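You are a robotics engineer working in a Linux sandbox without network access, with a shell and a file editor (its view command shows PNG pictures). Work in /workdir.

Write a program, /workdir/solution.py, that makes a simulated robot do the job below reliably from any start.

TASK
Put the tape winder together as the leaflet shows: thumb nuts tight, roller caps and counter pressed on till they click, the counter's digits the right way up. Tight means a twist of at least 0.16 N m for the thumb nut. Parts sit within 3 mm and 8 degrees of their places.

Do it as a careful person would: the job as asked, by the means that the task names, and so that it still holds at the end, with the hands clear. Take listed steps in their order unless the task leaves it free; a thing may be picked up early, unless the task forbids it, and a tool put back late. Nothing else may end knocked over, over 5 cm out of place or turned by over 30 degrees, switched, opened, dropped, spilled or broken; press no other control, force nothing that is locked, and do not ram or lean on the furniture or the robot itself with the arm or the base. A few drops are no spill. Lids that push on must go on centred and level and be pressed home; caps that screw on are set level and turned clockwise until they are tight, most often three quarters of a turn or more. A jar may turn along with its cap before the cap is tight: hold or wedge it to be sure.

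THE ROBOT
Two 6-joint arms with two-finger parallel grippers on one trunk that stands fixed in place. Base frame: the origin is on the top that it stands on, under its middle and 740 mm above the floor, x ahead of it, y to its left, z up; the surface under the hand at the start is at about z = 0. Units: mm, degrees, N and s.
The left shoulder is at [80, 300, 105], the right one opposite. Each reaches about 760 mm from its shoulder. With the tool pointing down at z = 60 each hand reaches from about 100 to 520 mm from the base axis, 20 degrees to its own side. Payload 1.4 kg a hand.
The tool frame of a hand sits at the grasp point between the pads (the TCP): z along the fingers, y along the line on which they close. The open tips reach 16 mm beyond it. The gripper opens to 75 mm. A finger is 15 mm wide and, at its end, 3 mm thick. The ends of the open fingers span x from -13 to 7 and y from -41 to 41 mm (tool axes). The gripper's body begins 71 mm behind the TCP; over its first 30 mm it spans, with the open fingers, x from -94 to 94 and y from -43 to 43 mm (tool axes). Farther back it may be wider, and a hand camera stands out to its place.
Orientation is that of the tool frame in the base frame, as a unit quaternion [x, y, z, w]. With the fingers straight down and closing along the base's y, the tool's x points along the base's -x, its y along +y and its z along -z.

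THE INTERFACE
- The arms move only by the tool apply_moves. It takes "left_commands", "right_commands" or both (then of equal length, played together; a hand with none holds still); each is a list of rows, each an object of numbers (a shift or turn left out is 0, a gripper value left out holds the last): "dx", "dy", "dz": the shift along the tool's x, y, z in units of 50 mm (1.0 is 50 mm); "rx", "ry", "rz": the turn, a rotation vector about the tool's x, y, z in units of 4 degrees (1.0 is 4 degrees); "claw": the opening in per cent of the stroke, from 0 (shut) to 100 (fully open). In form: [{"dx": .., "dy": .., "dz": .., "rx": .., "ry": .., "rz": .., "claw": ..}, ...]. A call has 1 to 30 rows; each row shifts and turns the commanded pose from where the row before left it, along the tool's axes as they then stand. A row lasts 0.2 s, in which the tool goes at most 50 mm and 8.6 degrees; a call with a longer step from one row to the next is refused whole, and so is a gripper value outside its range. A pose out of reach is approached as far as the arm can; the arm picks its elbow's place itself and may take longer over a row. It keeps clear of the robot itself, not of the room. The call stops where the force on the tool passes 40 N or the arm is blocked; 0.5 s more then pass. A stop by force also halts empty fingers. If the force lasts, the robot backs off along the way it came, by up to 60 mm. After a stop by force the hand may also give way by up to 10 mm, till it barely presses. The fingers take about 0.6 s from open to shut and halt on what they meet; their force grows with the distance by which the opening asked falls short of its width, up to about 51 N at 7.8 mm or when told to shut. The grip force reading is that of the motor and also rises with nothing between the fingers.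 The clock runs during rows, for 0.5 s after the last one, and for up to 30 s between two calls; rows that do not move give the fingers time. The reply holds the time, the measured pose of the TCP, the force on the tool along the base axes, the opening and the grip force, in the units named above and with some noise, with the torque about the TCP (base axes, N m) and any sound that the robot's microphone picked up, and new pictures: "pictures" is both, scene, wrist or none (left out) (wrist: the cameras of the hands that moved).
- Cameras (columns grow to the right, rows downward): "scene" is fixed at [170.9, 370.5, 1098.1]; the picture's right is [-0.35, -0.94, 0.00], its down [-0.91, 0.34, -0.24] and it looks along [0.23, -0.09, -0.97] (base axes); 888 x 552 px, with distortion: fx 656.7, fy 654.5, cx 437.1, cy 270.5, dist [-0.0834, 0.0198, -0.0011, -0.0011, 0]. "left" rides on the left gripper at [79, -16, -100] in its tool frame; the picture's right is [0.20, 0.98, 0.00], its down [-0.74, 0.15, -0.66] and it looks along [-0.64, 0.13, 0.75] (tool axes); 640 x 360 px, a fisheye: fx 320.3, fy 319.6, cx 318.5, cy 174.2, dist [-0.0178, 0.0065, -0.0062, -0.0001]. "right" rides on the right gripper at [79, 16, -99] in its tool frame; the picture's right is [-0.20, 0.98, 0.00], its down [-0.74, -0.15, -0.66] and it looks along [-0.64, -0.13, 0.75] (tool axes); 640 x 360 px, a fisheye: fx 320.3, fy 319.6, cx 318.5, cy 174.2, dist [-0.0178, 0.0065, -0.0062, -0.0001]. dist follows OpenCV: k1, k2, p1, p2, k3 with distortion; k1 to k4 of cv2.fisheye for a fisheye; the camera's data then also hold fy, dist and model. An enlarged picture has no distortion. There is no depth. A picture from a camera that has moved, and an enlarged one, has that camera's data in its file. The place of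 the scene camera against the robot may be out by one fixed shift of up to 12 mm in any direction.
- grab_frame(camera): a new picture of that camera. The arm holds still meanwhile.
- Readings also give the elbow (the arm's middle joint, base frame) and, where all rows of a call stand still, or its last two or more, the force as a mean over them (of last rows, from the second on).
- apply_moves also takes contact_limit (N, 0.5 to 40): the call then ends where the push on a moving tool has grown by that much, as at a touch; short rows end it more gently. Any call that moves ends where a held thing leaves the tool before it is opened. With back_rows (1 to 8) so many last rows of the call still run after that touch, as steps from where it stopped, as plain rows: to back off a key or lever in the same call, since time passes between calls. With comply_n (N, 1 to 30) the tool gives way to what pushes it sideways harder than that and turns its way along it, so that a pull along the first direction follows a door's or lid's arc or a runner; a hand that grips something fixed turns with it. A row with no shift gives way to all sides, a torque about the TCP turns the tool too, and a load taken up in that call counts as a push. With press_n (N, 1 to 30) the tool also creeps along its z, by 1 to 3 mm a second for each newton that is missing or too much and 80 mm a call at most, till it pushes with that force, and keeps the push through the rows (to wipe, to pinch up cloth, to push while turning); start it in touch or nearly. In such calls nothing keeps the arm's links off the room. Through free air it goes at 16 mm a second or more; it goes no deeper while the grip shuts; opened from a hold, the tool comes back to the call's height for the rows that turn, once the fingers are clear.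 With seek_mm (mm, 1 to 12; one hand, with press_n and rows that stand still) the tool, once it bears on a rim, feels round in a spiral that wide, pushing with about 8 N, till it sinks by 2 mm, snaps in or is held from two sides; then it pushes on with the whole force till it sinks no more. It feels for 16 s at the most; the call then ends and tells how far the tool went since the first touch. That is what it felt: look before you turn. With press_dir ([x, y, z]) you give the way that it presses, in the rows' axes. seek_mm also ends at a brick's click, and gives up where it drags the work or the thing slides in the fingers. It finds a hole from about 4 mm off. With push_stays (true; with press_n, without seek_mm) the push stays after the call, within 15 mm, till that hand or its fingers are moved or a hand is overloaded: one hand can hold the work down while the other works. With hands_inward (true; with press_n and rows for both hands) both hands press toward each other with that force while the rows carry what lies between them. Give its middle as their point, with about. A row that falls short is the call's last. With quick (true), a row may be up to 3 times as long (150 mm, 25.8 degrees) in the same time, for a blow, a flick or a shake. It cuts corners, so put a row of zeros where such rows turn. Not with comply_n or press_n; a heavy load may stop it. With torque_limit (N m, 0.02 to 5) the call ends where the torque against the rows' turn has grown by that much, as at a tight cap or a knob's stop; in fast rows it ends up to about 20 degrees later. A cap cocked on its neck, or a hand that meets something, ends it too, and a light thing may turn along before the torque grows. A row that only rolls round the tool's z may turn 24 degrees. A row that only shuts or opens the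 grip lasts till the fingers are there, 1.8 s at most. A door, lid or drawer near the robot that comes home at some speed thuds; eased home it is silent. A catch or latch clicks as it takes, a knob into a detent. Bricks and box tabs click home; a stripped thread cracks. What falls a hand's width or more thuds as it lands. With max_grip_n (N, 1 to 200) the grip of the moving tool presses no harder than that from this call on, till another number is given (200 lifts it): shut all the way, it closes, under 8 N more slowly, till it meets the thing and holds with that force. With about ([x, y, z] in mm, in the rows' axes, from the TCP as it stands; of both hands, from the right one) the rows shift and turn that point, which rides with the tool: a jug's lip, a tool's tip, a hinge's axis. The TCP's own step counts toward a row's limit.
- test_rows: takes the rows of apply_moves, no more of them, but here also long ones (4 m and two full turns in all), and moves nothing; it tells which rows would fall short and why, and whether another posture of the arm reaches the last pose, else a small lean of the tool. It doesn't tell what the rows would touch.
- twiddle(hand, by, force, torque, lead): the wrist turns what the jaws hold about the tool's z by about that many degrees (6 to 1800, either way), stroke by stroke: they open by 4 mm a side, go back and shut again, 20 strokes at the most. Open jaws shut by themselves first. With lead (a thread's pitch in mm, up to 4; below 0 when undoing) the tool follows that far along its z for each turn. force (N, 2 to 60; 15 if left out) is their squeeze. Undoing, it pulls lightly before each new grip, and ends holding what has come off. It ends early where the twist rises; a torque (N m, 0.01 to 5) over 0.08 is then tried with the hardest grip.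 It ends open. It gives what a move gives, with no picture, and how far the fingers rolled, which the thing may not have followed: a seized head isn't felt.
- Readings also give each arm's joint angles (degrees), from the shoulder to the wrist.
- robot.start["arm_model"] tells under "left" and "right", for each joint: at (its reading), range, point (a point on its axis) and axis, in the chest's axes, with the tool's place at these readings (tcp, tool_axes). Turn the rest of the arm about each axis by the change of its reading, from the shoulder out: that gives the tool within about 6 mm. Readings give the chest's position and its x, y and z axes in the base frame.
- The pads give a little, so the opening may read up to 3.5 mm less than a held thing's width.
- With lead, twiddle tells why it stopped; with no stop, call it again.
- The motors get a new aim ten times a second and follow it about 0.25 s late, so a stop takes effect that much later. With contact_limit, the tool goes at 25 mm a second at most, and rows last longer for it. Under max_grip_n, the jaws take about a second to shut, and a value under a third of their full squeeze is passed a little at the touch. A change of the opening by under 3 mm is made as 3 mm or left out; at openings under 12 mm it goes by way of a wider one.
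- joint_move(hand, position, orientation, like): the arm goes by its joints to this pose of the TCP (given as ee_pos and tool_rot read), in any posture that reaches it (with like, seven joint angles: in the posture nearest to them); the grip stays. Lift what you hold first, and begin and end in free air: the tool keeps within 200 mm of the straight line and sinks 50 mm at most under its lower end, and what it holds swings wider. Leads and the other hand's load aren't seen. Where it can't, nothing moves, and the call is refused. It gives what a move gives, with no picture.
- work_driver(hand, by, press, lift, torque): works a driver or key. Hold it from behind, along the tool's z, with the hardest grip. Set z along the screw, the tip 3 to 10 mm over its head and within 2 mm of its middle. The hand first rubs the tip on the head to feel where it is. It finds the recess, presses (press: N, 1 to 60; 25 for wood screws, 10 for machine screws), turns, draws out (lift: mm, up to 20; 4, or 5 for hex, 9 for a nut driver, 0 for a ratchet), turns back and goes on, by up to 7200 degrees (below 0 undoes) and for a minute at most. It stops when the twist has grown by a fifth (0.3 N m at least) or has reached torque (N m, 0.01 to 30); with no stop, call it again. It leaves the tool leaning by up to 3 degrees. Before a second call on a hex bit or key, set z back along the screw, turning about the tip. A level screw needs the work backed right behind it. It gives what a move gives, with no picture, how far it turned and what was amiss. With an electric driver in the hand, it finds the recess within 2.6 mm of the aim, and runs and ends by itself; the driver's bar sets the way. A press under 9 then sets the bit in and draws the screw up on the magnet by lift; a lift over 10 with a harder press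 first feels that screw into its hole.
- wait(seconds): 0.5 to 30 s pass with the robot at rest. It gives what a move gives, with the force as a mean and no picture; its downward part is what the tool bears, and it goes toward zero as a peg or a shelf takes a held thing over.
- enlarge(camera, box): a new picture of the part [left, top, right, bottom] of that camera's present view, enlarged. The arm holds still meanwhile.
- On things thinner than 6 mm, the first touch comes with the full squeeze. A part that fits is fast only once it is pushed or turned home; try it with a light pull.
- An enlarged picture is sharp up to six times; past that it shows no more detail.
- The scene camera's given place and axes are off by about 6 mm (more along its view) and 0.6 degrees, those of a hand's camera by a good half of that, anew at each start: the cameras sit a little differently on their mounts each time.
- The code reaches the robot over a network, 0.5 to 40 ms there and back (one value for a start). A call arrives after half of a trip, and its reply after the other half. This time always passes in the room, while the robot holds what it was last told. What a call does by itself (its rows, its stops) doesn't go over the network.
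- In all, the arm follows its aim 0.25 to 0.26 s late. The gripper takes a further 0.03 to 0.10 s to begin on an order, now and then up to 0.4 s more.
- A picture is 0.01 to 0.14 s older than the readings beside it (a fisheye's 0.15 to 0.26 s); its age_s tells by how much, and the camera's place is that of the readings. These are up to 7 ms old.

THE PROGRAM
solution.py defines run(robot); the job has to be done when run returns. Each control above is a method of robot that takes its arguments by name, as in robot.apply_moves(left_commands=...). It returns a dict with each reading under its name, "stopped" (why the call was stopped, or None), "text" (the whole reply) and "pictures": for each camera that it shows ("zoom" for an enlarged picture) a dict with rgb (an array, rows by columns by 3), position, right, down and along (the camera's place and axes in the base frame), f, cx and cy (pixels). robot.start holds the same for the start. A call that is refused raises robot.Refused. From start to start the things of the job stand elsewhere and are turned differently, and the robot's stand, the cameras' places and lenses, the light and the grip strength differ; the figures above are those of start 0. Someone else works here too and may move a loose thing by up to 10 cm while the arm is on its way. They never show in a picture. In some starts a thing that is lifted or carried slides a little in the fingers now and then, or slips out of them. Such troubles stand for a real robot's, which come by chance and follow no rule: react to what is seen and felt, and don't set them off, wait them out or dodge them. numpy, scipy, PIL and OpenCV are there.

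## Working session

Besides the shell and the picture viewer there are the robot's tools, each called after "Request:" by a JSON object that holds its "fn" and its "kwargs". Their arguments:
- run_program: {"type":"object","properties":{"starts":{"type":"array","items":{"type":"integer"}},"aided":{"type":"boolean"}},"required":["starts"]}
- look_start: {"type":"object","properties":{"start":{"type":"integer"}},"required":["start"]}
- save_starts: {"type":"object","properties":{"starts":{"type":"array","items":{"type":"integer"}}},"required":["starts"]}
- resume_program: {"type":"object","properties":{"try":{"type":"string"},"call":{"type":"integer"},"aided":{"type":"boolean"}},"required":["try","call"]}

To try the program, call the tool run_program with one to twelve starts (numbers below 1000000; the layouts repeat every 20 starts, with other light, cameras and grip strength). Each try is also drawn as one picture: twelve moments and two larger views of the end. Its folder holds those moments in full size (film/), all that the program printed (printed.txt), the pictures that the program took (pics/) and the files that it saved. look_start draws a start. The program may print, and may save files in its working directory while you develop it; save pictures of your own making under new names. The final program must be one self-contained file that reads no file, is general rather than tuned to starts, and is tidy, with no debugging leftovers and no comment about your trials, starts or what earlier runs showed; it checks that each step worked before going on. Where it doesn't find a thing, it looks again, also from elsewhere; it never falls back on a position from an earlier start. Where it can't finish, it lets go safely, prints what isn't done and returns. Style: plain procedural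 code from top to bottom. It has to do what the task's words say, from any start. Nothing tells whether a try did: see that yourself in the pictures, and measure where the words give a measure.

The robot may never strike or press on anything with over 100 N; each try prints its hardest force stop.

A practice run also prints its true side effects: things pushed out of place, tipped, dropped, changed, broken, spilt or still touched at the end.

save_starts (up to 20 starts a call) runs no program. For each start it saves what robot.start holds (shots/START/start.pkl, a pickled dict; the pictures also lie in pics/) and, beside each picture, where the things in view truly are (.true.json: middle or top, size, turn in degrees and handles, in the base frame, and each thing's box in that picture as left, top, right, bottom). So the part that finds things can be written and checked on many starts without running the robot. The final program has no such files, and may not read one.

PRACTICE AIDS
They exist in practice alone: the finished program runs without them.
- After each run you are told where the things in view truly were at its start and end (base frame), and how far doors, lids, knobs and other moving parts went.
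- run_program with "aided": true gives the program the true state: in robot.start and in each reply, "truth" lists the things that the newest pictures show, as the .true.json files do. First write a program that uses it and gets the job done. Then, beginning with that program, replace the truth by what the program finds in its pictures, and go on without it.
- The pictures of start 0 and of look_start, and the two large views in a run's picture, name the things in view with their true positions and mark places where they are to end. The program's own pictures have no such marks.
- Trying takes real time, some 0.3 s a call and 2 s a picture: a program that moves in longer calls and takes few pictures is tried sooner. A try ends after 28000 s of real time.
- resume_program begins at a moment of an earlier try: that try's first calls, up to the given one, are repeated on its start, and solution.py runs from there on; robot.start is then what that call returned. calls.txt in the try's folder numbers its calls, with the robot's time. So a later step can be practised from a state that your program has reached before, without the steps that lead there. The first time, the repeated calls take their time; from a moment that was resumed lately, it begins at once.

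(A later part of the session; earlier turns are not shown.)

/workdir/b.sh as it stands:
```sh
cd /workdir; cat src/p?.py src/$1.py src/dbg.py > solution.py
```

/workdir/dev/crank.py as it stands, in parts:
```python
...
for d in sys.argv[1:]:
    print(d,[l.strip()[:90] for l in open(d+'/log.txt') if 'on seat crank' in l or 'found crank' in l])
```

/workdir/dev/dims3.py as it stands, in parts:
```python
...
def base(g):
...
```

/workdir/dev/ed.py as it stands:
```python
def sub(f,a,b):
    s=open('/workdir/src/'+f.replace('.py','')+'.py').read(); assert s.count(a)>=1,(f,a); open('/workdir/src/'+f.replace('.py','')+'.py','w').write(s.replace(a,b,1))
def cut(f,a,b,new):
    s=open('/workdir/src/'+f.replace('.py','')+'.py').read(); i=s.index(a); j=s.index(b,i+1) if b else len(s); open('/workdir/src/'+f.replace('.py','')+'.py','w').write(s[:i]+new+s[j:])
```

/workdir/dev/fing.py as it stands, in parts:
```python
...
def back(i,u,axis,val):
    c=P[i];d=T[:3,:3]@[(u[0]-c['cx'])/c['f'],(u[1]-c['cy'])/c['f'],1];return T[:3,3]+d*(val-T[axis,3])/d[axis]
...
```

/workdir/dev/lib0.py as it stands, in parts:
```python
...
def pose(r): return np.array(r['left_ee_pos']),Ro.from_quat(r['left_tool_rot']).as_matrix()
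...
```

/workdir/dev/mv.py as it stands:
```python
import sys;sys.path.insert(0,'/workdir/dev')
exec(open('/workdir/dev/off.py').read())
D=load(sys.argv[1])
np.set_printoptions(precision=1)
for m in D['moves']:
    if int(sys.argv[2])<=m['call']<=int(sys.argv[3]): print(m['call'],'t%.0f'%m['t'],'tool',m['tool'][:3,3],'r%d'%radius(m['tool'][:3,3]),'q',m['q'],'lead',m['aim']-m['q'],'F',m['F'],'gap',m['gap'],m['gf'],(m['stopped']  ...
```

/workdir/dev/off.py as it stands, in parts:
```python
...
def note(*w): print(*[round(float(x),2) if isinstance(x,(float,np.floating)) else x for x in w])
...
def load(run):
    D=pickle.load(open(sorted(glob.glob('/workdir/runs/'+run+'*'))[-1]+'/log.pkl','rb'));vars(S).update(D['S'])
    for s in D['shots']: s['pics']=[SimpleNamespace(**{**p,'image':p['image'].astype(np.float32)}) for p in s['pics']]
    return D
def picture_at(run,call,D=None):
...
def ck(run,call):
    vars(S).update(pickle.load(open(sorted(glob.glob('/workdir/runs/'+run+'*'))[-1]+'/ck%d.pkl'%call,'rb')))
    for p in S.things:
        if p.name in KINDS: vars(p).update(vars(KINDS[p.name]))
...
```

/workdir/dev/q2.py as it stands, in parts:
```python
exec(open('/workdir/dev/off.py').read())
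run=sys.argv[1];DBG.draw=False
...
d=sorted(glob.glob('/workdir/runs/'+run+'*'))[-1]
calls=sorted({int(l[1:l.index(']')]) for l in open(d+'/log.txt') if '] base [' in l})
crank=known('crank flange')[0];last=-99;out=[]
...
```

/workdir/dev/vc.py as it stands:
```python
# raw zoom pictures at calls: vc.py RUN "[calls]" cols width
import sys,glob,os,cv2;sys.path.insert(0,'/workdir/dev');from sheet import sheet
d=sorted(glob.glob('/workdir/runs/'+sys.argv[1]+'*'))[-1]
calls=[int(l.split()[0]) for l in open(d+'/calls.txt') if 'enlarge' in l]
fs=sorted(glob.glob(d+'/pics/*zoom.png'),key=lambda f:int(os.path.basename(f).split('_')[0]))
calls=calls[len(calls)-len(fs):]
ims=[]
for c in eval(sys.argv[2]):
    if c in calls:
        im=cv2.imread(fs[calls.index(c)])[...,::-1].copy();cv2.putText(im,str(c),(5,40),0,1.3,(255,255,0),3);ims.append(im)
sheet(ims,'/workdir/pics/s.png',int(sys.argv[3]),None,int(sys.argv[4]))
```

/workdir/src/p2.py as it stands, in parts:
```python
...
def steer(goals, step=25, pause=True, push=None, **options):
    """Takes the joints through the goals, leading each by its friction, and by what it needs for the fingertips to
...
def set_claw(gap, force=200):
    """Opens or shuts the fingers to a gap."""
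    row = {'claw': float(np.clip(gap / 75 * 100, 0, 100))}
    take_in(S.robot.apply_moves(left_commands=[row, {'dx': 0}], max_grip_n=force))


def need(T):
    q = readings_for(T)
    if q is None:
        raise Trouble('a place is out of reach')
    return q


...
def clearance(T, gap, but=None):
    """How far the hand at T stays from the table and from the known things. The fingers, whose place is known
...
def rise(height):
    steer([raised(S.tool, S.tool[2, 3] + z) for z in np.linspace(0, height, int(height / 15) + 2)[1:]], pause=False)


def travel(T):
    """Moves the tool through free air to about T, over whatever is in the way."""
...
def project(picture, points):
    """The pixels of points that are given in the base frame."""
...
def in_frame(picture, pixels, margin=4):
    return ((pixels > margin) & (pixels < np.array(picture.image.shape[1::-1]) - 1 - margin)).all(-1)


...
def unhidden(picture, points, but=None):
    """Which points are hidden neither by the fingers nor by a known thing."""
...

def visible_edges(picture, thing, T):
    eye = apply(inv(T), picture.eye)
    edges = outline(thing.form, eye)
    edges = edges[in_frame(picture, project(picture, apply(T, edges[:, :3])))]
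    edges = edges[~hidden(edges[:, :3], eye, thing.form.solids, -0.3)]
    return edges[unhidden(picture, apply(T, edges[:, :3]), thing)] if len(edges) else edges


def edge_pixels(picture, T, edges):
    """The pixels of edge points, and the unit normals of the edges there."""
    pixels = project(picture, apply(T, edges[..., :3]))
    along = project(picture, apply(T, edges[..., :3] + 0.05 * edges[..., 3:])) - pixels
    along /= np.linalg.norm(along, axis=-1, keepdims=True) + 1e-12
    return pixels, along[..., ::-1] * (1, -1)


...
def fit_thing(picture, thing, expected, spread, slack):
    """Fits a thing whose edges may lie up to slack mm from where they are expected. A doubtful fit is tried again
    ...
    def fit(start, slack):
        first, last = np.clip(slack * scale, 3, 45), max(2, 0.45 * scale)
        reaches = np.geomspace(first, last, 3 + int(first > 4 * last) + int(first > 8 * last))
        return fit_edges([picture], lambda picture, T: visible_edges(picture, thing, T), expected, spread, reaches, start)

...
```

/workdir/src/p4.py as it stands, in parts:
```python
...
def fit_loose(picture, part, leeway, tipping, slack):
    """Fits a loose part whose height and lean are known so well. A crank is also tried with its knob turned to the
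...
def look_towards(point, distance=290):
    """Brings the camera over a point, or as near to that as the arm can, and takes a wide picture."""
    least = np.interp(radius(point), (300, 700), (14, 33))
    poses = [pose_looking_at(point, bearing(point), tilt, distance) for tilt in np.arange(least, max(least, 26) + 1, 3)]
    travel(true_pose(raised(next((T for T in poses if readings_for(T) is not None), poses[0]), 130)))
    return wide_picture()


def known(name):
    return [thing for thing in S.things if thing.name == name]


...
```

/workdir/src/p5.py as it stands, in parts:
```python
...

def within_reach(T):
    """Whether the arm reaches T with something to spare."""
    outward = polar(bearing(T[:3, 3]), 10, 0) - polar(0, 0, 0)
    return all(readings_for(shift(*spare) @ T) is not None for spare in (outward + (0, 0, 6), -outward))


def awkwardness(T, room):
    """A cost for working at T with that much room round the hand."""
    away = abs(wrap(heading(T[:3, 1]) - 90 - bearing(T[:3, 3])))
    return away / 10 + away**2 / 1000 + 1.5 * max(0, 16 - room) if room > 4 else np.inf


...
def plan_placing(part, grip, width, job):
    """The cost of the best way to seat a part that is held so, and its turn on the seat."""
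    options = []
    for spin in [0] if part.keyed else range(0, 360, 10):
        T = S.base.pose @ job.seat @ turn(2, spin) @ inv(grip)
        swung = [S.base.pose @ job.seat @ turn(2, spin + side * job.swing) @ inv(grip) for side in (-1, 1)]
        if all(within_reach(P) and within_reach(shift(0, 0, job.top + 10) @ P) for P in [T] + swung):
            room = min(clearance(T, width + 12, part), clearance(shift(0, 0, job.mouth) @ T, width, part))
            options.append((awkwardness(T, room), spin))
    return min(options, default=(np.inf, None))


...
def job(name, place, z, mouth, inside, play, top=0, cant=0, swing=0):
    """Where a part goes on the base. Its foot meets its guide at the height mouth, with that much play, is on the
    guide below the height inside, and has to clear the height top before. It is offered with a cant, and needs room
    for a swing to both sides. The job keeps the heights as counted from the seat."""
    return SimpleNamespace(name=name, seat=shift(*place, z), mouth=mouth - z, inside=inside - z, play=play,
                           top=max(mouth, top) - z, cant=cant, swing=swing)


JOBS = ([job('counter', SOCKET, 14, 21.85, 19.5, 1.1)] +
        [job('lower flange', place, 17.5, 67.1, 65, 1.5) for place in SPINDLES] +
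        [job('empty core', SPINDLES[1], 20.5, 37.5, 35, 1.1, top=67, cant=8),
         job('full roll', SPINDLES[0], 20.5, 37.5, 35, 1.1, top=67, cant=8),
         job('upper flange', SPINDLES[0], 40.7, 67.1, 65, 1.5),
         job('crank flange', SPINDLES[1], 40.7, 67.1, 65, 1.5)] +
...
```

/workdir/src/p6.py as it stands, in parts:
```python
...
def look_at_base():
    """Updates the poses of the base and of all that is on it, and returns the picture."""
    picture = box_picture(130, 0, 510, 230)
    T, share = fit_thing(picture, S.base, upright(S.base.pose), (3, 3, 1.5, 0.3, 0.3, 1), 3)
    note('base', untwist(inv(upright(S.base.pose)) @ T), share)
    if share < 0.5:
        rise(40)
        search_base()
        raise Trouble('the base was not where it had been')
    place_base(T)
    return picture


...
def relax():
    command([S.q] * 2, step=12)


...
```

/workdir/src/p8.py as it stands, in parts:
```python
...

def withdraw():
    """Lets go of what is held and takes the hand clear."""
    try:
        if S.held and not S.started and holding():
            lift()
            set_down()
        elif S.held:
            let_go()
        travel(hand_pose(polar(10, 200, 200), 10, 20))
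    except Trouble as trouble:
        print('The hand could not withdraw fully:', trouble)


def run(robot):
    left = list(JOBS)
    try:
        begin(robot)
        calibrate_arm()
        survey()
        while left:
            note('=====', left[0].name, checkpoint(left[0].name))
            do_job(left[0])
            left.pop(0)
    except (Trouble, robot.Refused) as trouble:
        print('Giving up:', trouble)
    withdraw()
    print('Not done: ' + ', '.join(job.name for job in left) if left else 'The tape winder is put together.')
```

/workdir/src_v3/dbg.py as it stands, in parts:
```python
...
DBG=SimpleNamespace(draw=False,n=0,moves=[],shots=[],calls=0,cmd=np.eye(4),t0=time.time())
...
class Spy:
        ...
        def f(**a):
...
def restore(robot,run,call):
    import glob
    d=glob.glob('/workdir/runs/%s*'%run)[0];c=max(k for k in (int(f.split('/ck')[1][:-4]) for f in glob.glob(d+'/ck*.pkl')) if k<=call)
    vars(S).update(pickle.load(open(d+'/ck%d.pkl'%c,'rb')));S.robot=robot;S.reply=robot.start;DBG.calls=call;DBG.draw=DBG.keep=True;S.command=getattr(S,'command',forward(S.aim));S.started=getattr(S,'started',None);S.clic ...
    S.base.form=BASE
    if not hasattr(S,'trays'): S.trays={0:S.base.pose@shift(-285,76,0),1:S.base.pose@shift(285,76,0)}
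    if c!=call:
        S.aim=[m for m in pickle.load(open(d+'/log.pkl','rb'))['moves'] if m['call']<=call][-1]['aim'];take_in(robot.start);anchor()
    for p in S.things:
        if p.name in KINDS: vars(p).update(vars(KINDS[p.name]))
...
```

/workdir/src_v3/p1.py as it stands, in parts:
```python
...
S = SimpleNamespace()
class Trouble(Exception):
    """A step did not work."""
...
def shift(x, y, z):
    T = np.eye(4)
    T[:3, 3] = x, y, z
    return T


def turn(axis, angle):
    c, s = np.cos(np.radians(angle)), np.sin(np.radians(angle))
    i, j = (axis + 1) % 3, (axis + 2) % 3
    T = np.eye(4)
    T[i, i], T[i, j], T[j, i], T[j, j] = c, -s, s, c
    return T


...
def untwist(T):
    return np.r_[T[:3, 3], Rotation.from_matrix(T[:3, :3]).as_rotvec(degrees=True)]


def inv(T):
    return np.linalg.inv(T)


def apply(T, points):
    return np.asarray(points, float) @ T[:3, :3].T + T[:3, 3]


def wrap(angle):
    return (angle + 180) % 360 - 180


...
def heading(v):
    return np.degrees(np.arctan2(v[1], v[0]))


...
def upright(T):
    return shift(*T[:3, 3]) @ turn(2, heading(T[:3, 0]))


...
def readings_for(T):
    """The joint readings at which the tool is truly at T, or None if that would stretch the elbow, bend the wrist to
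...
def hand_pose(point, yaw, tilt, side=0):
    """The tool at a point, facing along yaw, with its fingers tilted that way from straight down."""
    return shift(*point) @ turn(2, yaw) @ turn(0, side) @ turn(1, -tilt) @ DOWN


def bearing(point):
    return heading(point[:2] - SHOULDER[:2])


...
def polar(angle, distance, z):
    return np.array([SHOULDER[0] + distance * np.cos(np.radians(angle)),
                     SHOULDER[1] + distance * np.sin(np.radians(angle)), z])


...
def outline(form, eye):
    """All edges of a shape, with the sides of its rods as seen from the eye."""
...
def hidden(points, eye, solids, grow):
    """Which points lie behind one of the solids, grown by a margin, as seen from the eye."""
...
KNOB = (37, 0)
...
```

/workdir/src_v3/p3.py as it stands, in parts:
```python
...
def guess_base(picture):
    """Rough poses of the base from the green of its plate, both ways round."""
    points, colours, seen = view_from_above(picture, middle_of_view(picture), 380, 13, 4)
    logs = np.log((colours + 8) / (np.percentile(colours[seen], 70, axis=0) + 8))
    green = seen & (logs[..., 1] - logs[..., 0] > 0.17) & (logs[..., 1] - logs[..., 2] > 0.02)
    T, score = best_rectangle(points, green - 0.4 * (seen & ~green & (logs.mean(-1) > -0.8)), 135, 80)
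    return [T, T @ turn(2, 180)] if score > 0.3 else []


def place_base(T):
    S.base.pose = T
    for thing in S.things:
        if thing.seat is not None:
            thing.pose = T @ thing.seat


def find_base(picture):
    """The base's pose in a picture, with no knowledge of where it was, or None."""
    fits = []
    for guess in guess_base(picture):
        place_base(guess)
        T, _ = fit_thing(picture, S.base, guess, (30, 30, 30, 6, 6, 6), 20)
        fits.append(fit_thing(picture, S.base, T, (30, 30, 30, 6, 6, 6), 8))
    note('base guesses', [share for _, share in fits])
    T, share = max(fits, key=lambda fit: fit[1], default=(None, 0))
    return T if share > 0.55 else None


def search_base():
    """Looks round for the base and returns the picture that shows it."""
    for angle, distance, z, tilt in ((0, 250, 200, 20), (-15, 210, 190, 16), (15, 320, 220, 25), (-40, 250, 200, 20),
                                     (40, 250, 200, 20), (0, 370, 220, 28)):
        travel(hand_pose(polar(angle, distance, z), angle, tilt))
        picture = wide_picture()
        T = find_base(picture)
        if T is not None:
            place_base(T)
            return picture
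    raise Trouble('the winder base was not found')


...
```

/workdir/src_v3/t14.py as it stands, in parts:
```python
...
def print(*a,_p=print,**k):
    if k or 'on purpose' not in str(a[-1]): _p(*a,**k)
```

View /workdir/pics/s.png

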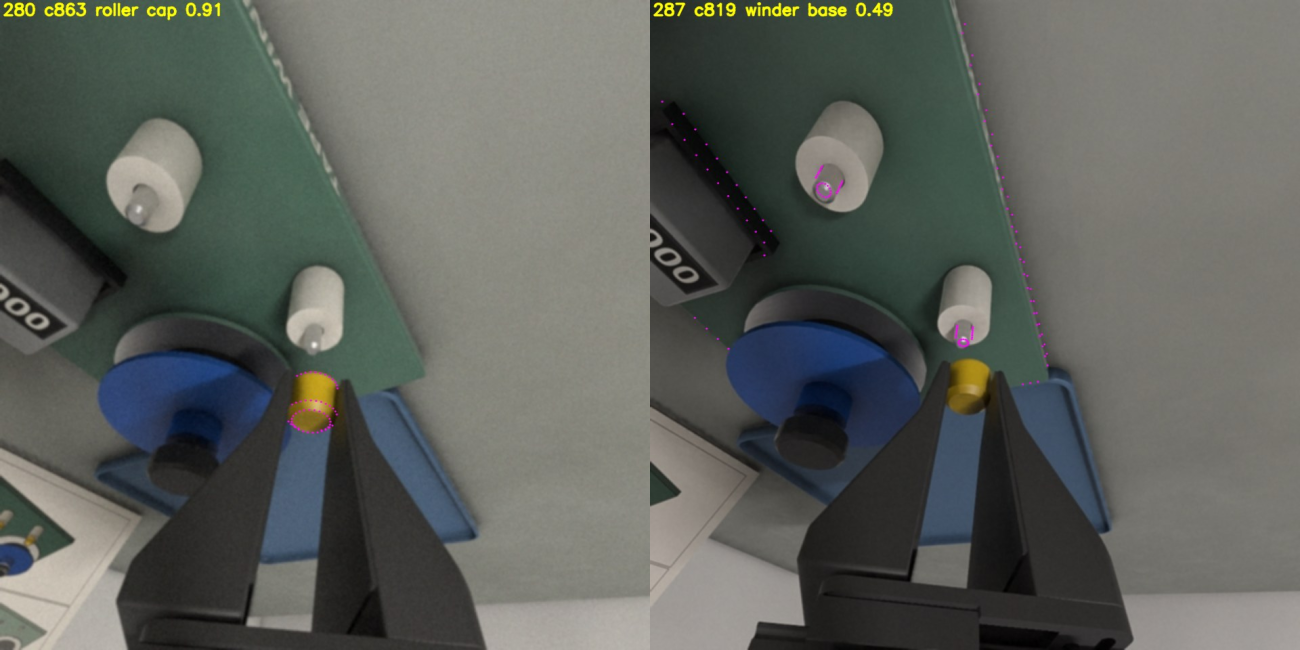

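```bash
cd /workdir; ./LL 039_start25 398 430 110 | grep -v "held?\|\] base\|line up" | head -14;  ./LL 039_start25 608 632 110 | grep -v "held?\|\] base\|line up\|tighten" | head; python3 dev/vc.py 039_start25 "[401,414,416,613,627,629]" 3 420;  python3 dev/mv.py 039_start25 402 404 | cut -c1-130; python3 dev/mv.py 039_start25 412 413 | cut -c1-130;python3 dev/mv.py 039_start25 614 616 | cut -c1-130; python3 dev/mv.py 039_start25 623 626 | cut -c1-130
```

```text
[401] on seat crank flange [ 0.31 0.17 -0.35 0. 0.3 1.35] 0.78 1.0
[401] ===== thumb nut None
[401] plan thumb nut ((-45.47), 19, 0) 4.39
[405] loose thumb nut [175.65 45.28 5.08] moved [-0.54 -0.06 1.88] lean 0.13 0.71 0.27
[407] loose thumb nut [174.45 45.53 6.02] moved [-1.2 0.26 0.93] lean 0.09 0.74 0.3
[408] grasp miss [-1.7 -0.17 -0.36 0.26 -0.7 -0.09]
[409] gap 29.6 30 17.4
[411] held thumb nut [ 0.87 -0.18 -0.54 -1.09 -0.5 0. ] 0.77
[415] held thumb nut [ 0.14 0.03 -0.16 0.09 0.09 -0. ] 0.81
[422] lowered [ 0.89 -1.45 8.68 -1.48 0.39 140.3 ] inside 8.4 [-0.1, -0.7, 4.4]
[425] held thumb nut [-0.44 0.2 -0.71 0.66 3.18 -0. ] 0.83
[613] on seat thumb nut [-0.5 0.01 -0.81 -0.38 -0.11 -0. ] 0.82 0.27
[613] ===== thumb nut None
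[613] plan thumb nut ((-61.76), 16, 0) 0.19
[617] loose thumb nut [219.01 1.81 5.21] moved [-1.14 0.04 1.03] lean 0.11 0.68 0.29
[619] loose thumb nut [219.08 2.19 5.85] moved [0.07 0.38 0.64] lean 0.17 0.77 0.28
[621] grasp miss [-0.71 1.36 -0.21 -0.06 -0.65 -0.14]
[622] gap 28.7 30 16.6
[624] held thumb nut [ 0.61 -0.06 -0.5 -0.66 -0.51 -0. ] 0.83
402 t668 tool [402.  216.2  98.8] r352 q [ 13.9  13.8  94.4  59.7  86.1 -18.8] lead [-0.1 -0.9 -0.6  0.5 -0.1 -0. ] F [1.3, 0.0, -
403 t673 tool [172.7  49.9  56.2] r274 q [ 66.5  -4.1 124.3  44.6  97.3  21.4] lead [ 0.8 -0.6  0.5 -0.7  0.9  0.8] F [1.6, -1.6, 
404 t674 tool [172.1  49.5  56.1] r274 q [ 66.6  -4.2 124.4  44.4  97.3  21.5] lead [ 0.6 -0.6  0.3 -0.5  1.   0.6] F [1.2, 1.3, -
412 t689 tool [517.  336.2 101.6] r458 q [-4.  37.4 59.6 67.9 92.8  2.8] lead [-0.2  1.  -0.9  0.6 -0.5 -0.4] F [-5.5, -0.9, -2.5]
413 t690 tool [517.1 336.2 101.7] r458 q [-4.  37.4 59.5 68.  92.8  2.8] lead [-0.2  1.  -0.8  0.6 -0.5 -0.4] F [-4.4, 0.2, -1.7] 
614 t1231 tool [518.3 332.5 118.8] r459 q [-3.5 36.3 57.7 70.1 98.1 23.8] lead [ 0.   0.8 -0.6  0.6 -0.2 -0.1] F [-0.9, -0.9, 0.2]
615 t1236 tool [216.    7.3  56.9] r331 q [ 61.8  10.1 108.8  47.4  90.6   1.5] lead [ 0.5 -0.3 -0.  -0.5 -0.1 -0.4] F [0.4, -2.6,
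616 t1237 tool [216.3   6.8  56.9] r332 q [ 61.7  10.1 108.7  47.3  90.6   1.5] lead [ 0.5 -0.4  0.  -0.4 -0.1 -0.4] F [1.3, -1.3,
623 t1248 tool [215.1   7.2  51.7] r331 q [ 62.   11.1 108.7  47.4  90.9   1.6] lead [ 0.  -0.9 -0.6  0.6 -0.   0. ] F [0.5, -0.1,
625 t1252 tool [398.4 214.7 103.8] r348 q [14.6 13.  94.3 59.9 92.1  1.8] lead [-0.5  1.1 -1.2  0.9  0.1 -0.3] F [-2.5, 0.5, -0.7]
626 t1253 tool [398.5 214.7 103.4] r349 q [14.6 13.3 94.  60.2 92.1  1.8] lead [-0.5  0.8 -0.9  0.6  0.1 -0.3] F [-3.5, 0.6, -2.8]
```

View /workdir/pics/s.png

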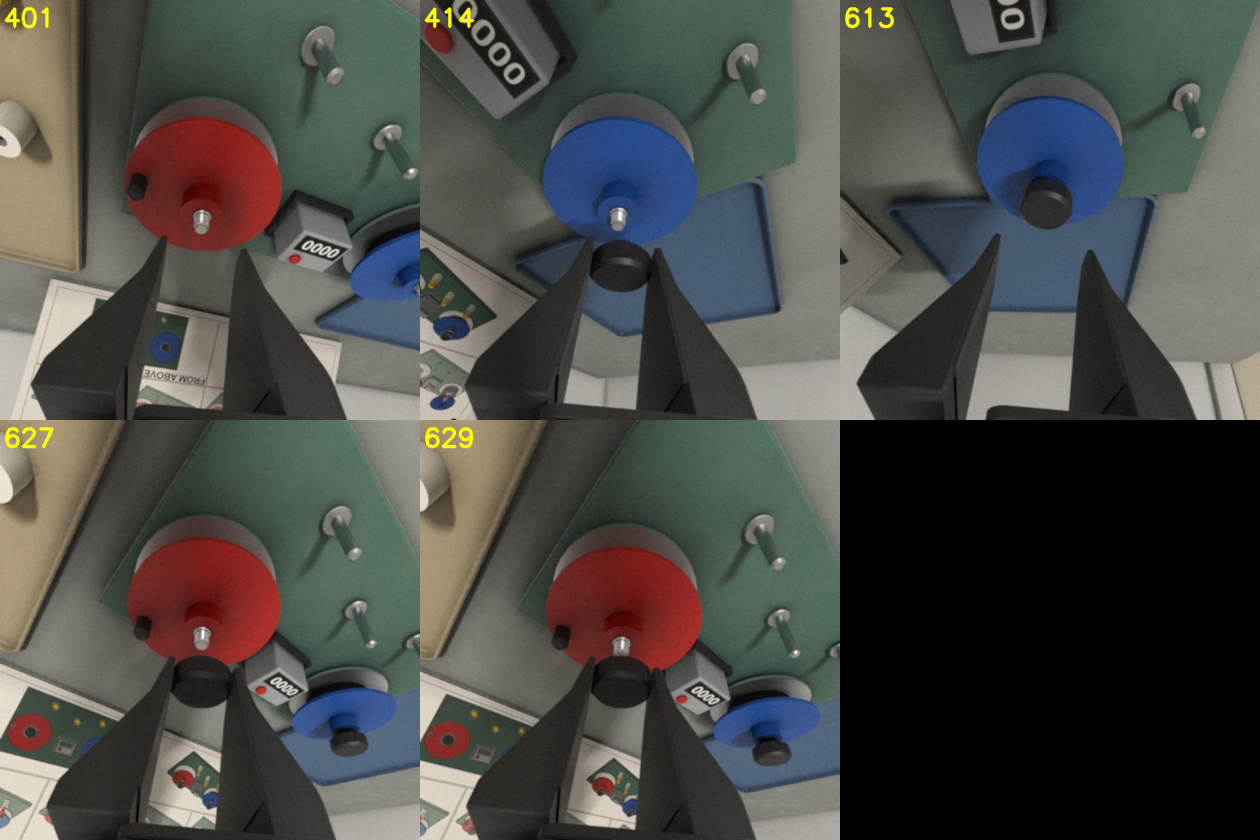

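```bash
cd /workdir; ls runs/039_start25/film | tr '\n' ' '; python3 - <<'E'
import cv2,glob,numpy as np
fs=sorted(glob.glob('/workdir/runs/039_start25/film/*.png'))[4:10]
ims=[cv2.imread(f) for f in fs];print(ims[0].shape)
out=[cv2.resize(i[130:330,340:600],None,fx=2,fy=2,interpolation=cv2.INTER_CUBIC) for i in ims]
cv2.imwrite('/workdir/pics/s.png',np.vstack([np.hstack(out[:3]),np.hstack(out[3:])]))
E
./LL 039_start25 425 613 100 | grep "stroke\|>>" | head -8; python3 dev/mv.py 039_start25 430 437 | cut -c1-165
```

```text
00_0s.png 01_55s.png 02_128s.png 03_202s.png 04_286s.png 05_455s.png 06_635s.png 07_927s.png 08_1088s.png 09_1343s.png 10_1571s.png 11_1919s.png (400, 640, 3)
[438] stroke 0 110.0 expected 7.27 [-0.1 0.29 7.11 0.22 0.63 79.78] False
[469] stroke 4 110.0 expected 5.58 [-0.08 0.41 5.63 0.28 -0.3 79.72] False
[500] stroke 8 110.0 expected 4.1 [-0.08 0.29 4.06 0.08 -0.18 79.57] False
[531] stroke 12 110.0 expected 2.53 [-0.2 0.38 2.62 0.31 -0.28 80.01] False
[562] stroke 16 110.0 expected 1.09 [-0.22 0.3 1.13 0.11 -0.41 79.62] False
[589] >> apply_moves {'torque_limit': 0.18} | stopped in row 7 (left hand): the torque grew by the a
[591] stroke 20 110.0 expected -0.01 [ -1.55 -0.08 -1.5 0.61 0.22 175.58] True
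430 t712 tool [517.9 333.6  89.1] r459 q [-3.8 33.9 68.5 59.6 92.4  2.2] lead [-0.1 -0.   0.   0.5  0.   0. ] F [1.6, -0.2, -0.2] gap 29.4 16.4 
432 t715 tool [518.6 333.   84.2] r459 q [-3.7 34.5 68.6 59.3 92.4  2.3] lead [-0.1  1.6 -0.1  0.3  0.  -0.1] F [-1.3, -0.1, 2.6] gap 29.3 16.7 
435 t716 tool [518.6 333.   84.2] r459 q [-3.7 34.5 68.6 59.3 92.4  2.3] lead [-0.1  1.6 -0.1  0.3  0.  -0.1] F [-2.3, 0.3, 2.6] gap 29.3 16.4 
436 t723 tool [521.7 341.2  83.9] r463 q [ -6.2  39.8  59.2  72.2  75.3 -57.9] lead [-0.2  1.9 -0.5  1.5 -0.8 -1. ] F [-1.9, -0.5, 2.3] gap 29.3 16.2 
437 t724 tool [521.8 341.3  83.8] r463 q [ -6.2  39.8  59.2  72.2  75.2 -58. ] lead [ 0.  -0.   0.   0.   0.1  0.1] F [-0.5, 0.4, -0.5] gap 29.3 16.2 
```

View /workdir/pics/s.png

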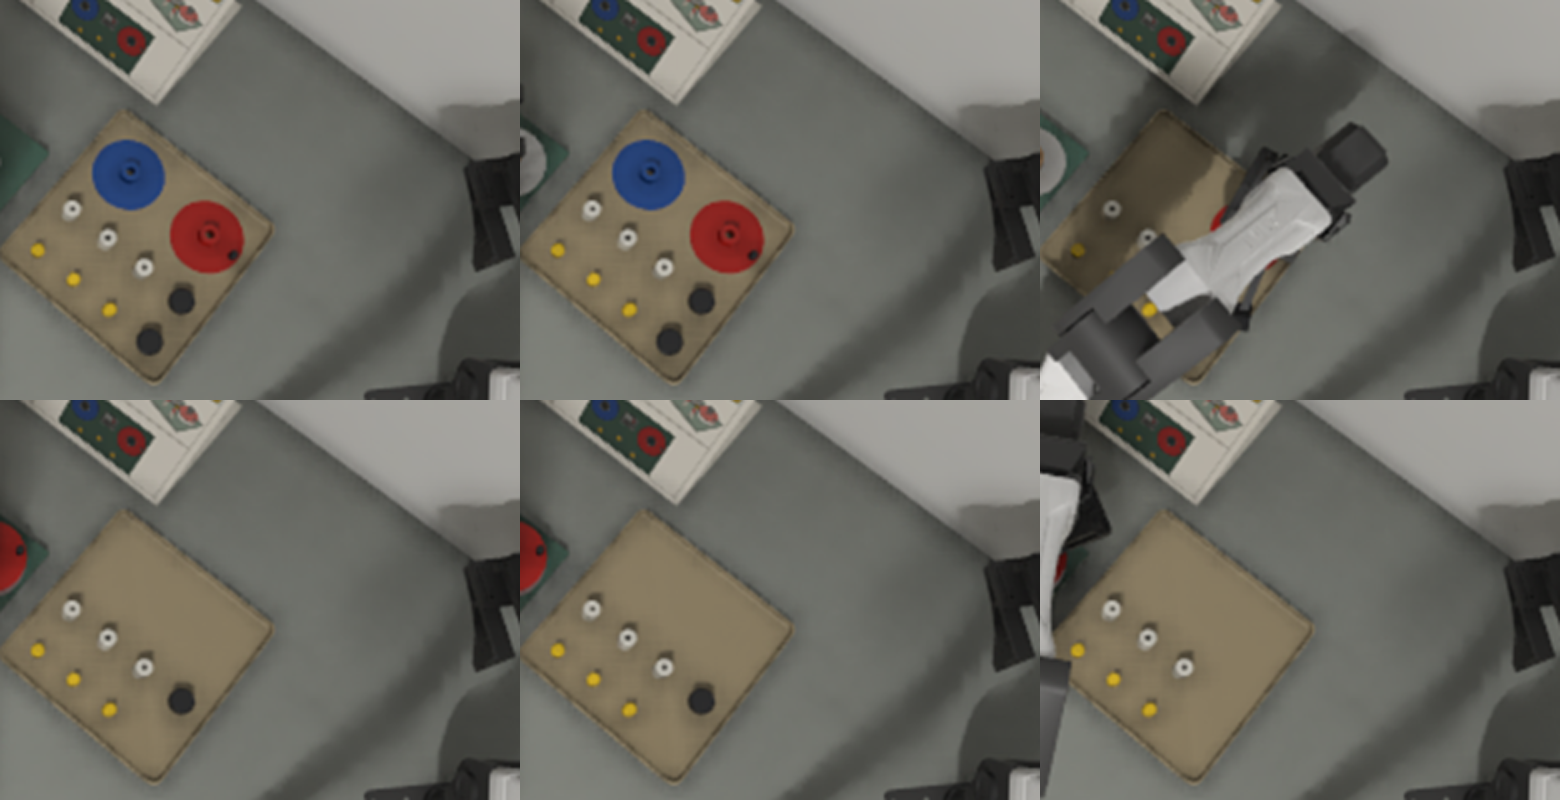

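```bash
cd /workdir; cat > dev/e.py <<'E'
exec(open('/workdir/dev/ed.py').read())
cut('p2',"def visible_edges(","def edge_pixels",'''def visible_edges(picture, thing, T):
    """A thing's edges that can be seen when it is at T. The base's include some of the parts that sit on it."""
    eye = apply(inv(T), picture.eye)
    edges = outline(thing.form, eye)
    edges = edges[in_frame(picture, project(picture, apply(T, edges[:, :3])))]
    edges = edges[~hidden(edges[:, :3], eye, thing.form.solids, -0.3)]
    edges = edges[unhidden(picture, apply(T, edges[:, :3]), thing)] if len(edges) else edges
    for part in S.things if thing is S.base else []:
        if part.seat is not None:
            more = visible_edges(picture, part, part.pose)[::2]
            edges = np.vstack([edges, np.c_[apply(part.seat, more[:, :3]), more[:, 3:] @ part.seat[:3, :3].T]])
    return edges


''')
sub('p3',"if score > 0.3 else []","if score > 0.15 else []")
cut('p3',"def find_base(","def search_base",'''def find_base(picture):
    """The base's pose in a picture, wherever it has got to, or None."""
    before, fits = S.base.pose, []
    for guess in guess_base(picture) + [before] * bool(S.things):
        place_base(guess)
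        T, _ = fit_thing(picture, S.base, guess, (30, 30, 30, 6, 6, 6), 20)
        place_base(T)
        fits.append(fit_thing(picture, S.base, T, (30, 30, 30, 6, 6, 6), 8))
    note('base guesses', [share for _, share in fits])
    place_base(before)
    T, share = max(fits, key=lambda fit: fit[1], default=(None, 0))
    return T if share > 0.55 else None


''')
cut('p5',"def within_reach","def awkwardness",'''def within_reach(T, spare=10):
    """Whether the arm reaches T with something to spare."""
    outward = polar(bearing(T[:3, 3]), spare, 0) - polar(0, 0, 0)
    return all(readings_for(shift(*way) @ T) is not None for way in (outward + (0, 0, 6), -outward))


''')
sub('p5',"""        if all(within_reach(P) and within_reach(shift(0, 0, job.top + 10) @ P) for P in [T] + swung):
""","""        poses = [shift(0, 0, z) @ P for P in [T] + swung for z in (0, job.top + 10)]
        if all(within_reach(P) for P in poses):
""")
sub('p5',"options.append((awkwardness(T, room), spin))","options.append((awkwardness(T, room) + 3 * (not all(within_reach(P, 20) for P in poses)), spin))")
sub('p8',"def withdraw():",'''def crank_askew(crank):
    """Looks how far the crank has turned from the way that the leaflet shows."""
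    picture = look_at_base()
    T, share = fit_loose(picture, crank, 1, 0.2, 2)
    if share < 0.5:
        raise Trouble('the crank was not seen')
    angle = heading((inv(S.base.pose) @ T)[:3, 0])
    note('crank', angle, share)
    crank.seat = shift(*crank.seat[:3, 3]) @ turn(2, angle)
    place_base(S.base.pose)
    return angle


def knob_poses(crank, by, yaw, tilt):
    """The tool's poses that take the crank's knob round by an angle."""
    T = hand_pose((0, 0, 0), yaw, tilt)
    return [shift(*apply(crank.pose @ turn(2, angle), (*KNOB, 8)) - apply(T, (0, 0, 16))) @ T
            for angle in np.linspace(0, by, 6)]


def square_crank():
    """The crank turns freely and may have moved since it was put on: takes its knob and swings it back."""
    crank = known('crank flange')[0]
    for _ in range(8):
        look_towards(crank.pose[:3, 3], 210)
        by = np.clip(-crank_askew(crank), -50, 50)
        if abs(by) < 4:
            return
        attitudes = [(bearing(crank.pose[:3, 3]) + away, tilt) for away in range(-60, 61, 15) for tilt in (12, 20, 28)]
        yaw, tilt = min(attitudes, key=lambda attitude: max(
            awkwardness(T, clearance(T, 24, crank)) if within_reach(T) else np.inf for T in knob_poses(crank, by, *attitude)))
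        note('knob', yaw, tilt, [clearance(T, 24, crank) for T in knob_poses(crank, by, yaw, tilt)])
        set_claw(24)
        travel(shift(0, 0, 35) @ knob_poses(crank, by, yaw, tilt)[0])
        steer([need(shift(0, 0, 14) @ knob_poses(crank, by, yaw, tilt)[0])], step=10)
        look_at_base()
        poses = knob_poses(crank, by, yaw, tilt)
        steer([need(poses[0])], step=5)
        set_claw(0, 8)
        note('knob gap', S.gap, (S.tool - poses[0])[:3, 3])
        steer([need(T) for T in poses[1:]], step=5, pause=False)
        note('knob miss', (S.tool - poses[-1])[:3, 3], S.reply['left_contact_force'])
        relax()
        set_claw(24)
        rise(40)
        crank.seat = crank.seat @ turn(2, by)
        place_base(S.base.pose)
    raise Trouble('the crank does not point as the leaflet shows')


def withdraw():''')
sub('p8',"""            left.pop(0)
""","""            left.pop(0)
        square_crank()
""")
E
python3 dev/e.py; cat > dev/q3.py <<'E'
exec(open('/workdir/dev/off.py').read())
run=sys.argv[1];DBG.draw=False
d=sorted(glob.glob('/workdir/runs/'+run+'*'))[-1]
D=pickle.load(open(d+'/log.pkl','rb'))
cks=sorted(int(f.split('/ck')[1][:-4]) for f in glob.glob(d+'/ck*.pkl'))
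L={int(l[1:l.index(']')]):l.split()[-1] for l in open(d+'/log.txt') if '] base [' in l}
new=visible_edges
def old(picture,thing,T):
    eye = apply(inv(T), picture.eye)
    edges = outline(thing.form, eye)
    edges = edges[in_frame(picture, project(picture, apply(T, edges[:, :3])))]
    edges = edges[~hidden(edges[:, :3], eye, thing.form.solids, -0.3)]
    return edges[unhidden(picture, apply(T, edges[:, :3]), thing)] if len(edges) else edges
for k in range(3,15):
    ck(run,cks[k]);job=JOBS[k];cs=[c for c in L if cks[k]<c<=(cks+[9999])[k+1]][:3];o=[]
    for c in cs:
        p=picture_at(run,c,D);P=upright(S.base.pose);R=[]
        for visible_edges in (old,new):
            t=time.time();T,s=fit_thing(p,S.base,P,(3,3,1.5,.3,.3,1),3);R.append((apply(T@job.seat,(0,0,job.mouth)),s,time.time()-t))
        place_base(T);o.append('%d %.2f>%.2f %s %.1fs'%(c,R[0][1],R[1][1],np.round(R[1][0]-R[0][0],1),R[1][2]))
    print(job.name[:7],' | '.join(o))
E
python3 dev/q3.py 039_start25; python3 dev/q3.py 039_start22 | tail -6
```

```text
empty c 258 0.82>0.73 [-0.1 -0.3 -0.2] 0.2s | 261 0.44>0.60 [-0.1  0.2  0.2] 0.2s | 265 0.67>0.67 [-0.3 -0.2  0.1] 0.2s
full ro 327 0.60>0.62 [-0.1 -0.2 -0.1] 0.2s | 331 0.79>0.67 [-0.1 -0.  -0.1] 0.2s | 335 0.79>0.69 [-0.1 -0.  -0.1] 0.2s
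upper f 355 0.50>0.48 [ 0.2  0.4 -1.4] 0.2s | 357 0.52>0.48 [ 0.3  0.7 -0.8] 0.2s | 362 0.49>0.46 [ 0.   0.3 -0.6] 0.2s
crank f 387 0.59>0.53 [ 0.1  0.1 -0.1] 0.3s | 389 0.64>0.54 [0.1 0.  0. ] 0.3s | 394 0.61>0.52 [ 0.1  0.1 -0.1] 0.3s
thumb n 414 0.82>0.76 [-0.   0.1 -0.4] 0.3s | 417 0.74>0.75 [ 0.   0.1 -0.3] 0.2s | 420 0.77>0.76 [-0.1  0.1 -0.2] 0.2s
thumb n 627 0.84>0.74 [-0. -0.  0.] 0.4s | 629 0.83>0.73 [-0.  -0.   0.1] 0.5s | 633 0.81>0.74 [-0.   0.   0.1] 0.4s
guide r 788 0.61>0.67 [-0.1 -0.  -0. ] 0.3s | 790 0.53>0.65 [ 0.1 -0.1 -0.4] 0.3s | 793 0.61>0.66 [-0.3  0.2  0.3] 0.3s
guide r 813 0.81>0.79 [ 0.1  0.  -0.1] 0.4s | 815 0.77>0.77 [ 0.   0.1 -0.1] 0.4s | 818 0.80>0.80 [ 0.1  0.1 -0.3] 0.4s
guide r 838 0.66>0.71 [ 0.2  0.  -0.2] 0.5s | 840 0.60>0.62 [-0.2  0.1  0.4] 0.5s | 843 0.59>0.65 [-0.2  0.1  0.3] 0.5s
roller  863 0.60>0.71 [-0.4  0.1  0.3] 0.3s | 865 0.48>0.66 [ 0.5 -0.5  0.6] 0.4s | 890 0.60>0.69 [-0.5  0.   0.5] 0.3s
roller  919 0.82>0.80 [-0.3  0.1  0.2] 0.5s | 921 0.81>0.79 [-0.2  0.1  0.1] 0.5s | 925 0.79>0.77 [-0.2  0.1  0.2] 0.5s
roller  947 0.63>0.71 [-0.2  0.1  0.2] 0.6s | 949 0.69>0.69 [-0.5  0.3  0.4] 0.6s | 952 0.62>0.68 [-0.8  0.4  0.7] 0.6s
guide r 734 0.77>0.81 [ 0. -0. -0.] 0.3s | 736 0.74>0.81 [ 0. -0.  0.] 0.3s | 741 0.82>0.81 [0.  0.  0.1] 0.3s
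guide r 765 0.89>0.85 [-0.1 -0.   0.1] 0.5s | 767 0.85>0.83 [-0.1 -0.   0.1] 0.4s | 771 0.85>0.83 [-0.1  0.   0.1] 0.4s
guide r 793 0.72>0.82 [-0.1  0.   0.1] 0.5s | 795 0.71>0.80 [-0.1  0.   0.2] 0.5s | 800 0.68>0.78 [-0.1  0.   0.1] 0.5s
roller  819 0.78>0.85 [-0.   0.   0.1] 0.1s | 844 0.75>0.85 [ 0.  0. -0.] 0.3s | 846 0.73>0.85 [ 0.4  0.1 -0.6] 0.3s
roller  876 0.87>0.79 [-0.4  0.   0.6] 0.5s | 878 0.90>0.83 [-0.2  0.   0.2] 0.5s | 887 0.76>0.80 [-0.3  0.   0.4] 0.5s
roller  901 0.67>0.80 [-0. -0. -0.] 0.6s | 903 0.74>0.82 [-0.3  0.1  0.1] 0.6s | 906 0.77>0.81 [-0.3  0.1  0.2] 0.6s
```

```bash
cd /workdir; cat > dev/e.py <<'E'
exec(open('/workdir/dev/ed.py').read())
sub('p6',"""    note('base', untwist(inv(upright(S.base.pose)) @ T), share)
    if share < 0.5:
""","""    if share < 0.6:
        wider = fit_thing(picture, S.base, upright(S.base.pose), (10, 10, 2, 0.3, 0.3, 4), 9)
        T, share = wider if wider[1] > share + 0.04 else (T, share)
    note('base', untwist(inv(upright(S.base.pose)) @ T), share)
    if share < 0.42:
""")
E
python3 dev/e.py; cat > src/t15.py <<'E'
def run(robot):
    global crank_askew
    restore(robot,'039_start25',961)
    cap=[p for p in known('roller cap') if p.seat is None][0];cap.seat=JOBS[-1].seat;place_base(S.base.pose)
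    ca=crank_askew
    for off in (0,-170,0):
        crank_askew=lambda c: wrap(ca(c)-off)
        try: square_crank()
        except Trouble as t: note('TROUBLE',t)
    withdraw()
E
sh b.sh t15; tail -4 runs/039_start25/calls.txt | cut -c1-80
```

```text
960 1915.9 s apply_moves
961 1915.9 s enlarge
962 1918.5 s apply_moves
963 1919.3 s joint_move
```

Request:
{"fn": "resume_program", "kwargs": {"try": "039_start25", "call": 961}}

```text
start 25: the program ran to its end; ended at 2471 s after 322 calls; force stops 0; side effects: none; picture: runs/040_start25/film.png
truly, at the start (base frame, mm): winder base middle [445.0, 289.0, 34.0], turned -134.0 degrees; lower flange middle [778.0, 445.0, 14.0], turned -135.0 degrees; lower flange middle [693.0, 361.0, 14.0], turned -135.0 degrees; full roll middle [701.0, 539.0, 14.0], turned -135.0 degrees; upper flange middle [375.0, 42.0, 12.0], turned -135.0 degrees; empty core middle [647.0, 484.0, 14.0], turned -135.0 degrees; crank flange middle [290.0, -42.0, 12.0], turned -135.0 degrees; guide roller middle [331.0, 120.0, 16.0], turned -135.0 degrees; guide roller middle [293.0, 82.0, 16.0], turned -135.0 degrees; guide roller middle [255.0, 44.0, 16.0], turned -135.0 degrees; thumb nut middle [170.0, 47.0, 13.0], turned 135.0 degrees; thumb nut middle [214.0, 3.0, 13.0], turned 135.0 degrees; roller cap middle [287.0, 164.0, 11.0], turned 135.0 degrees; roller cap middle [249.0, 126.0, 11.0], turned 135.0 degrees; roller cap middle [211.0, 88.0, 11.0], turned 135.0 degrees; counter middle [595.0, 433.0, 23.0], turned -135.0 degrees
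truly, at the end (base frame, mm): winder base middle [444.0, 289.0, 34.0], turned -134.0 degrees; lower flange middle [399.0, 214.0, 28.0], turned -152.0 degrees; lower flange middle [519.0, 337.0, 28.0], turned -143.0 degrees; full roll middle [519.0, 338.0, 31.0], turned 159.0 degrees; upper flange middle [519.0, 338.0, 49.0], turned -91.0 degrees; empty core middle [400.0, 214.0, 31.0], turned 93.0 degrees; crank flange middle [399.0, 214.0, 49.0], turned -160.0 degrees; guide roller middle [359.0, 286.0, 30.0], turned -176.0 degrees; guide roller middle [446.0, 374.0, 30.0], turned -87.0 degrees; guide roller middle [415.0, 317.0, 30.0], turned -77.0 degrees; thumb nut middle [519.0, 337.0, 67.0], turned -169.0 degrees; thumb nut middle [399.0, 214.0, 67.0], turned -178.0 degrees; roller cap middle [359.0, 286.0, 50.0], turned 161.0 degrees; roller cap middle [446.0, 374.0, 50.0], turned 164.0 degrees; roller cap middle [416.0, 317.0, 50.0], turned -165.0 degrees; counter middle [466.0, 269.0, 33.0], turned -134.0 degrees
```

```bash
cd /workdir; ./LL 040_start25 0 2000 120 | grep -v "\] base " | head -64
```

```text
[966] crank 46.9 0.85
[966] knob 45.67 28 [(6.38), (10.85), (19.50), (26.83), (34.13), (40.43)]
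[973] knob gap 8.9 [-0.58 -1.13 -2.08]
[974] knob miss [18.71 -9.47 1.14] [6.3, -3.9, 0.3]
[981] crank 37.11 0.81
[981] knob 45.69 28 [(11.24), (18.00), (24.14), (29.57), (35.58), (40.35)]
[988] knob gap 9.3 [ 0.05 -0.09 -0.82]
[989] knob miss [ 8.9 -5.99 0.48] [3.1, -2.3, -0.8]
[996] crank 18.79 0.81
[996] knob 30.67 28 [(13.83), (17.59), (20.95), (23.88), (26.87), (29.08)]
[1003] knob gap 9.1 [-0.75 1.11 -1.18]
[1004] knob miss [ 6.43 -4.6 -0.36] [2.7, -3.2, 1.0]
[1011] crank 13.59 0.83
[1011] knob 30.69 28 [(19.00), (21.36), (23.51), (25.52), (27.58), (29.15)]
[1018] knob gap 9.7 [-0.66 -0.06 -0.63]
[1019] knob miss [ 3.15 -3.91 -0.02] [3.4, -2.9, -0.6]
[1026] crank 9.49 0.82
[1026] knob 30.7 28 [(22.45), (23.89), (25.24), (26.90), (28.01), (29.16)]
[1033] knob gap 8.9 [-0.62 -0.09 -2.13]
[1034] knob miss [ 3.65 -3.36 -2.51] [3.6, -2.2, -1.2]
[1041] crank -2.71 0.79
[1045] crank -2.4 0.82
[1045] knob 15.67 28 [(19.98), (27.25), (35.19), (38.94), (31.77), (24.22)]
[1052] knob gap 9.3 [-0.55 1.04 -2.07]
[1053] knob miss [-0.4 -5.62 -0.59] [2.2, -1.5, 0.9]
[1060] crank -42.35 0.83
[1060] knob -14.28 28 [(27.68), (35.17), (38.94), (31.41), (23.92), (15.27)]
[1067] knob gap 8.7 [-0.6 0.52 -1.64]
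[1068] knob miss [ -9.96 -19.65 -0.08] [-7.0, -4.1, 0.5]
[1075] crank -59.57 0.8
[1075] knob -44.35 28 [(17.34), (25.44), (32.93), (36.27), (33.58), (25.97)]
[1082] knob gap 9.5 [-0.33 -0.11 -1.94]
[1083] knob miss [-7.43 -5.02 -1.1 ] [-3.1, -0.9, -0.9]
[1090] crank -94.71 0.84
[1090] knob -74.28 28 [(21.64), (29.16), (37.04), (37.42), (29.53), (22.21)]
[1097] knob gap 9.1 [-0.96 -0.8 -0.88]
[1098] knob miss [-14.87 -1.63 -0.19] [-4.5, -0.4, 0.7]
[1105] crank -127.35 0.87
[1105] knob -74.32 28 [(35.65), (29.01), (22.50), (14.77), (8.83), (4.59)]
[1112] knob gap 8.6 [-1.52 -0.72 -1.28]
[1113] knob miss [-22.77 6.12 -0.75] [-6.6, 3.3, 0.5]
[1120] crank -129.65 0.87
[1120] knob -74.25 28 [(33.81), (27.85), (21.38), (13.82), (8.24), (4.53)]
[1127] knob gap 9.3 [-0.94 -0.58 -0.92]
[1128] knob miss [-9.95 4.47 -0.96] [-3.5, 2.3, 0.2]
[1135] crank -144.11 0.86
[1135] knob -29.29 28 [(5.13), (7.47), (8.93), (9.50), (9.18), (7.96)]
[1142] knob gap 8.9 [-0.26 1.46 -0.88]
[1143] knob miss [-10.36 5.48 -0.35] [-4.8, 3.2, 1.5]
[1150] crank -153.11 0.86
[1150] knob -29.24 28 [(8.57), (9.20), (9.45), (9.32), (8.80), (7.91)]
[1157] knob gap 9.7 [ 0.13 0.09 -0.9 ]
[1158] knob miss [-4.69 2.46 -0.93] [-2.1, 0.9, -0.3]
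[1161] TROUBLE the crank does not point as the leaflet shows
[1165] crank -161.77 0.86
[1165] knob -14.31 28 [(4.66), (8.55), (8.97), (6.07), (4.24), (5.33)]
[1172] knob gap 8.7 [ 0.12 0.15 -0.78]
[1173] knob miss [13.42 3.29 1.92] [5.3, 0.1, -0.7]
[1180] crank -138.39 0.85
[1180] knob -59.37 28 [(14.35), (23.30), (30.73), (38.37), (35.93), (28.27)]
[1187] knob gap 9.3 [ 0.26 0.82 -1.64]
[1188] knob miss [7.14 6.58 0.05] [3.4, 1.6, -0.2]
[1195] crank -104.43 0.86
[1195] knob -29.34 28 [(18.07), (25.86), (33.66), (39.85), (32.98), (25.20)]
```

```bash
cd /workdir; cat > dev/e.py <<'E'
exec(open('/workdir/dev/ed.py').read())
cut('p8',"def knob_poses","def square_crank",'''def knob_poses(crank, by, yaw, tilt):
    """The tool's poses that swing the crank's knob round by an angle, facing along yaw halfway."""
    T = hand_pose((0, 0, 0), yaw - by / 2, tilt)
    grip = inv(crank.pose) @ shift(*apply(crank.pose, (*KNOB, 8)) - apply(T, (0, 0, 16))) @ T
    return [crank.pose @ turn(2, angle) @ grip for angle in np.linspace(0, by, 6)]


''')
E
python3 dev/e.py; sed -i 's/(0,-170,0)/(0,-60,0)/' src/t15.py; sh b.sh t15
```

```text
(no output)
```

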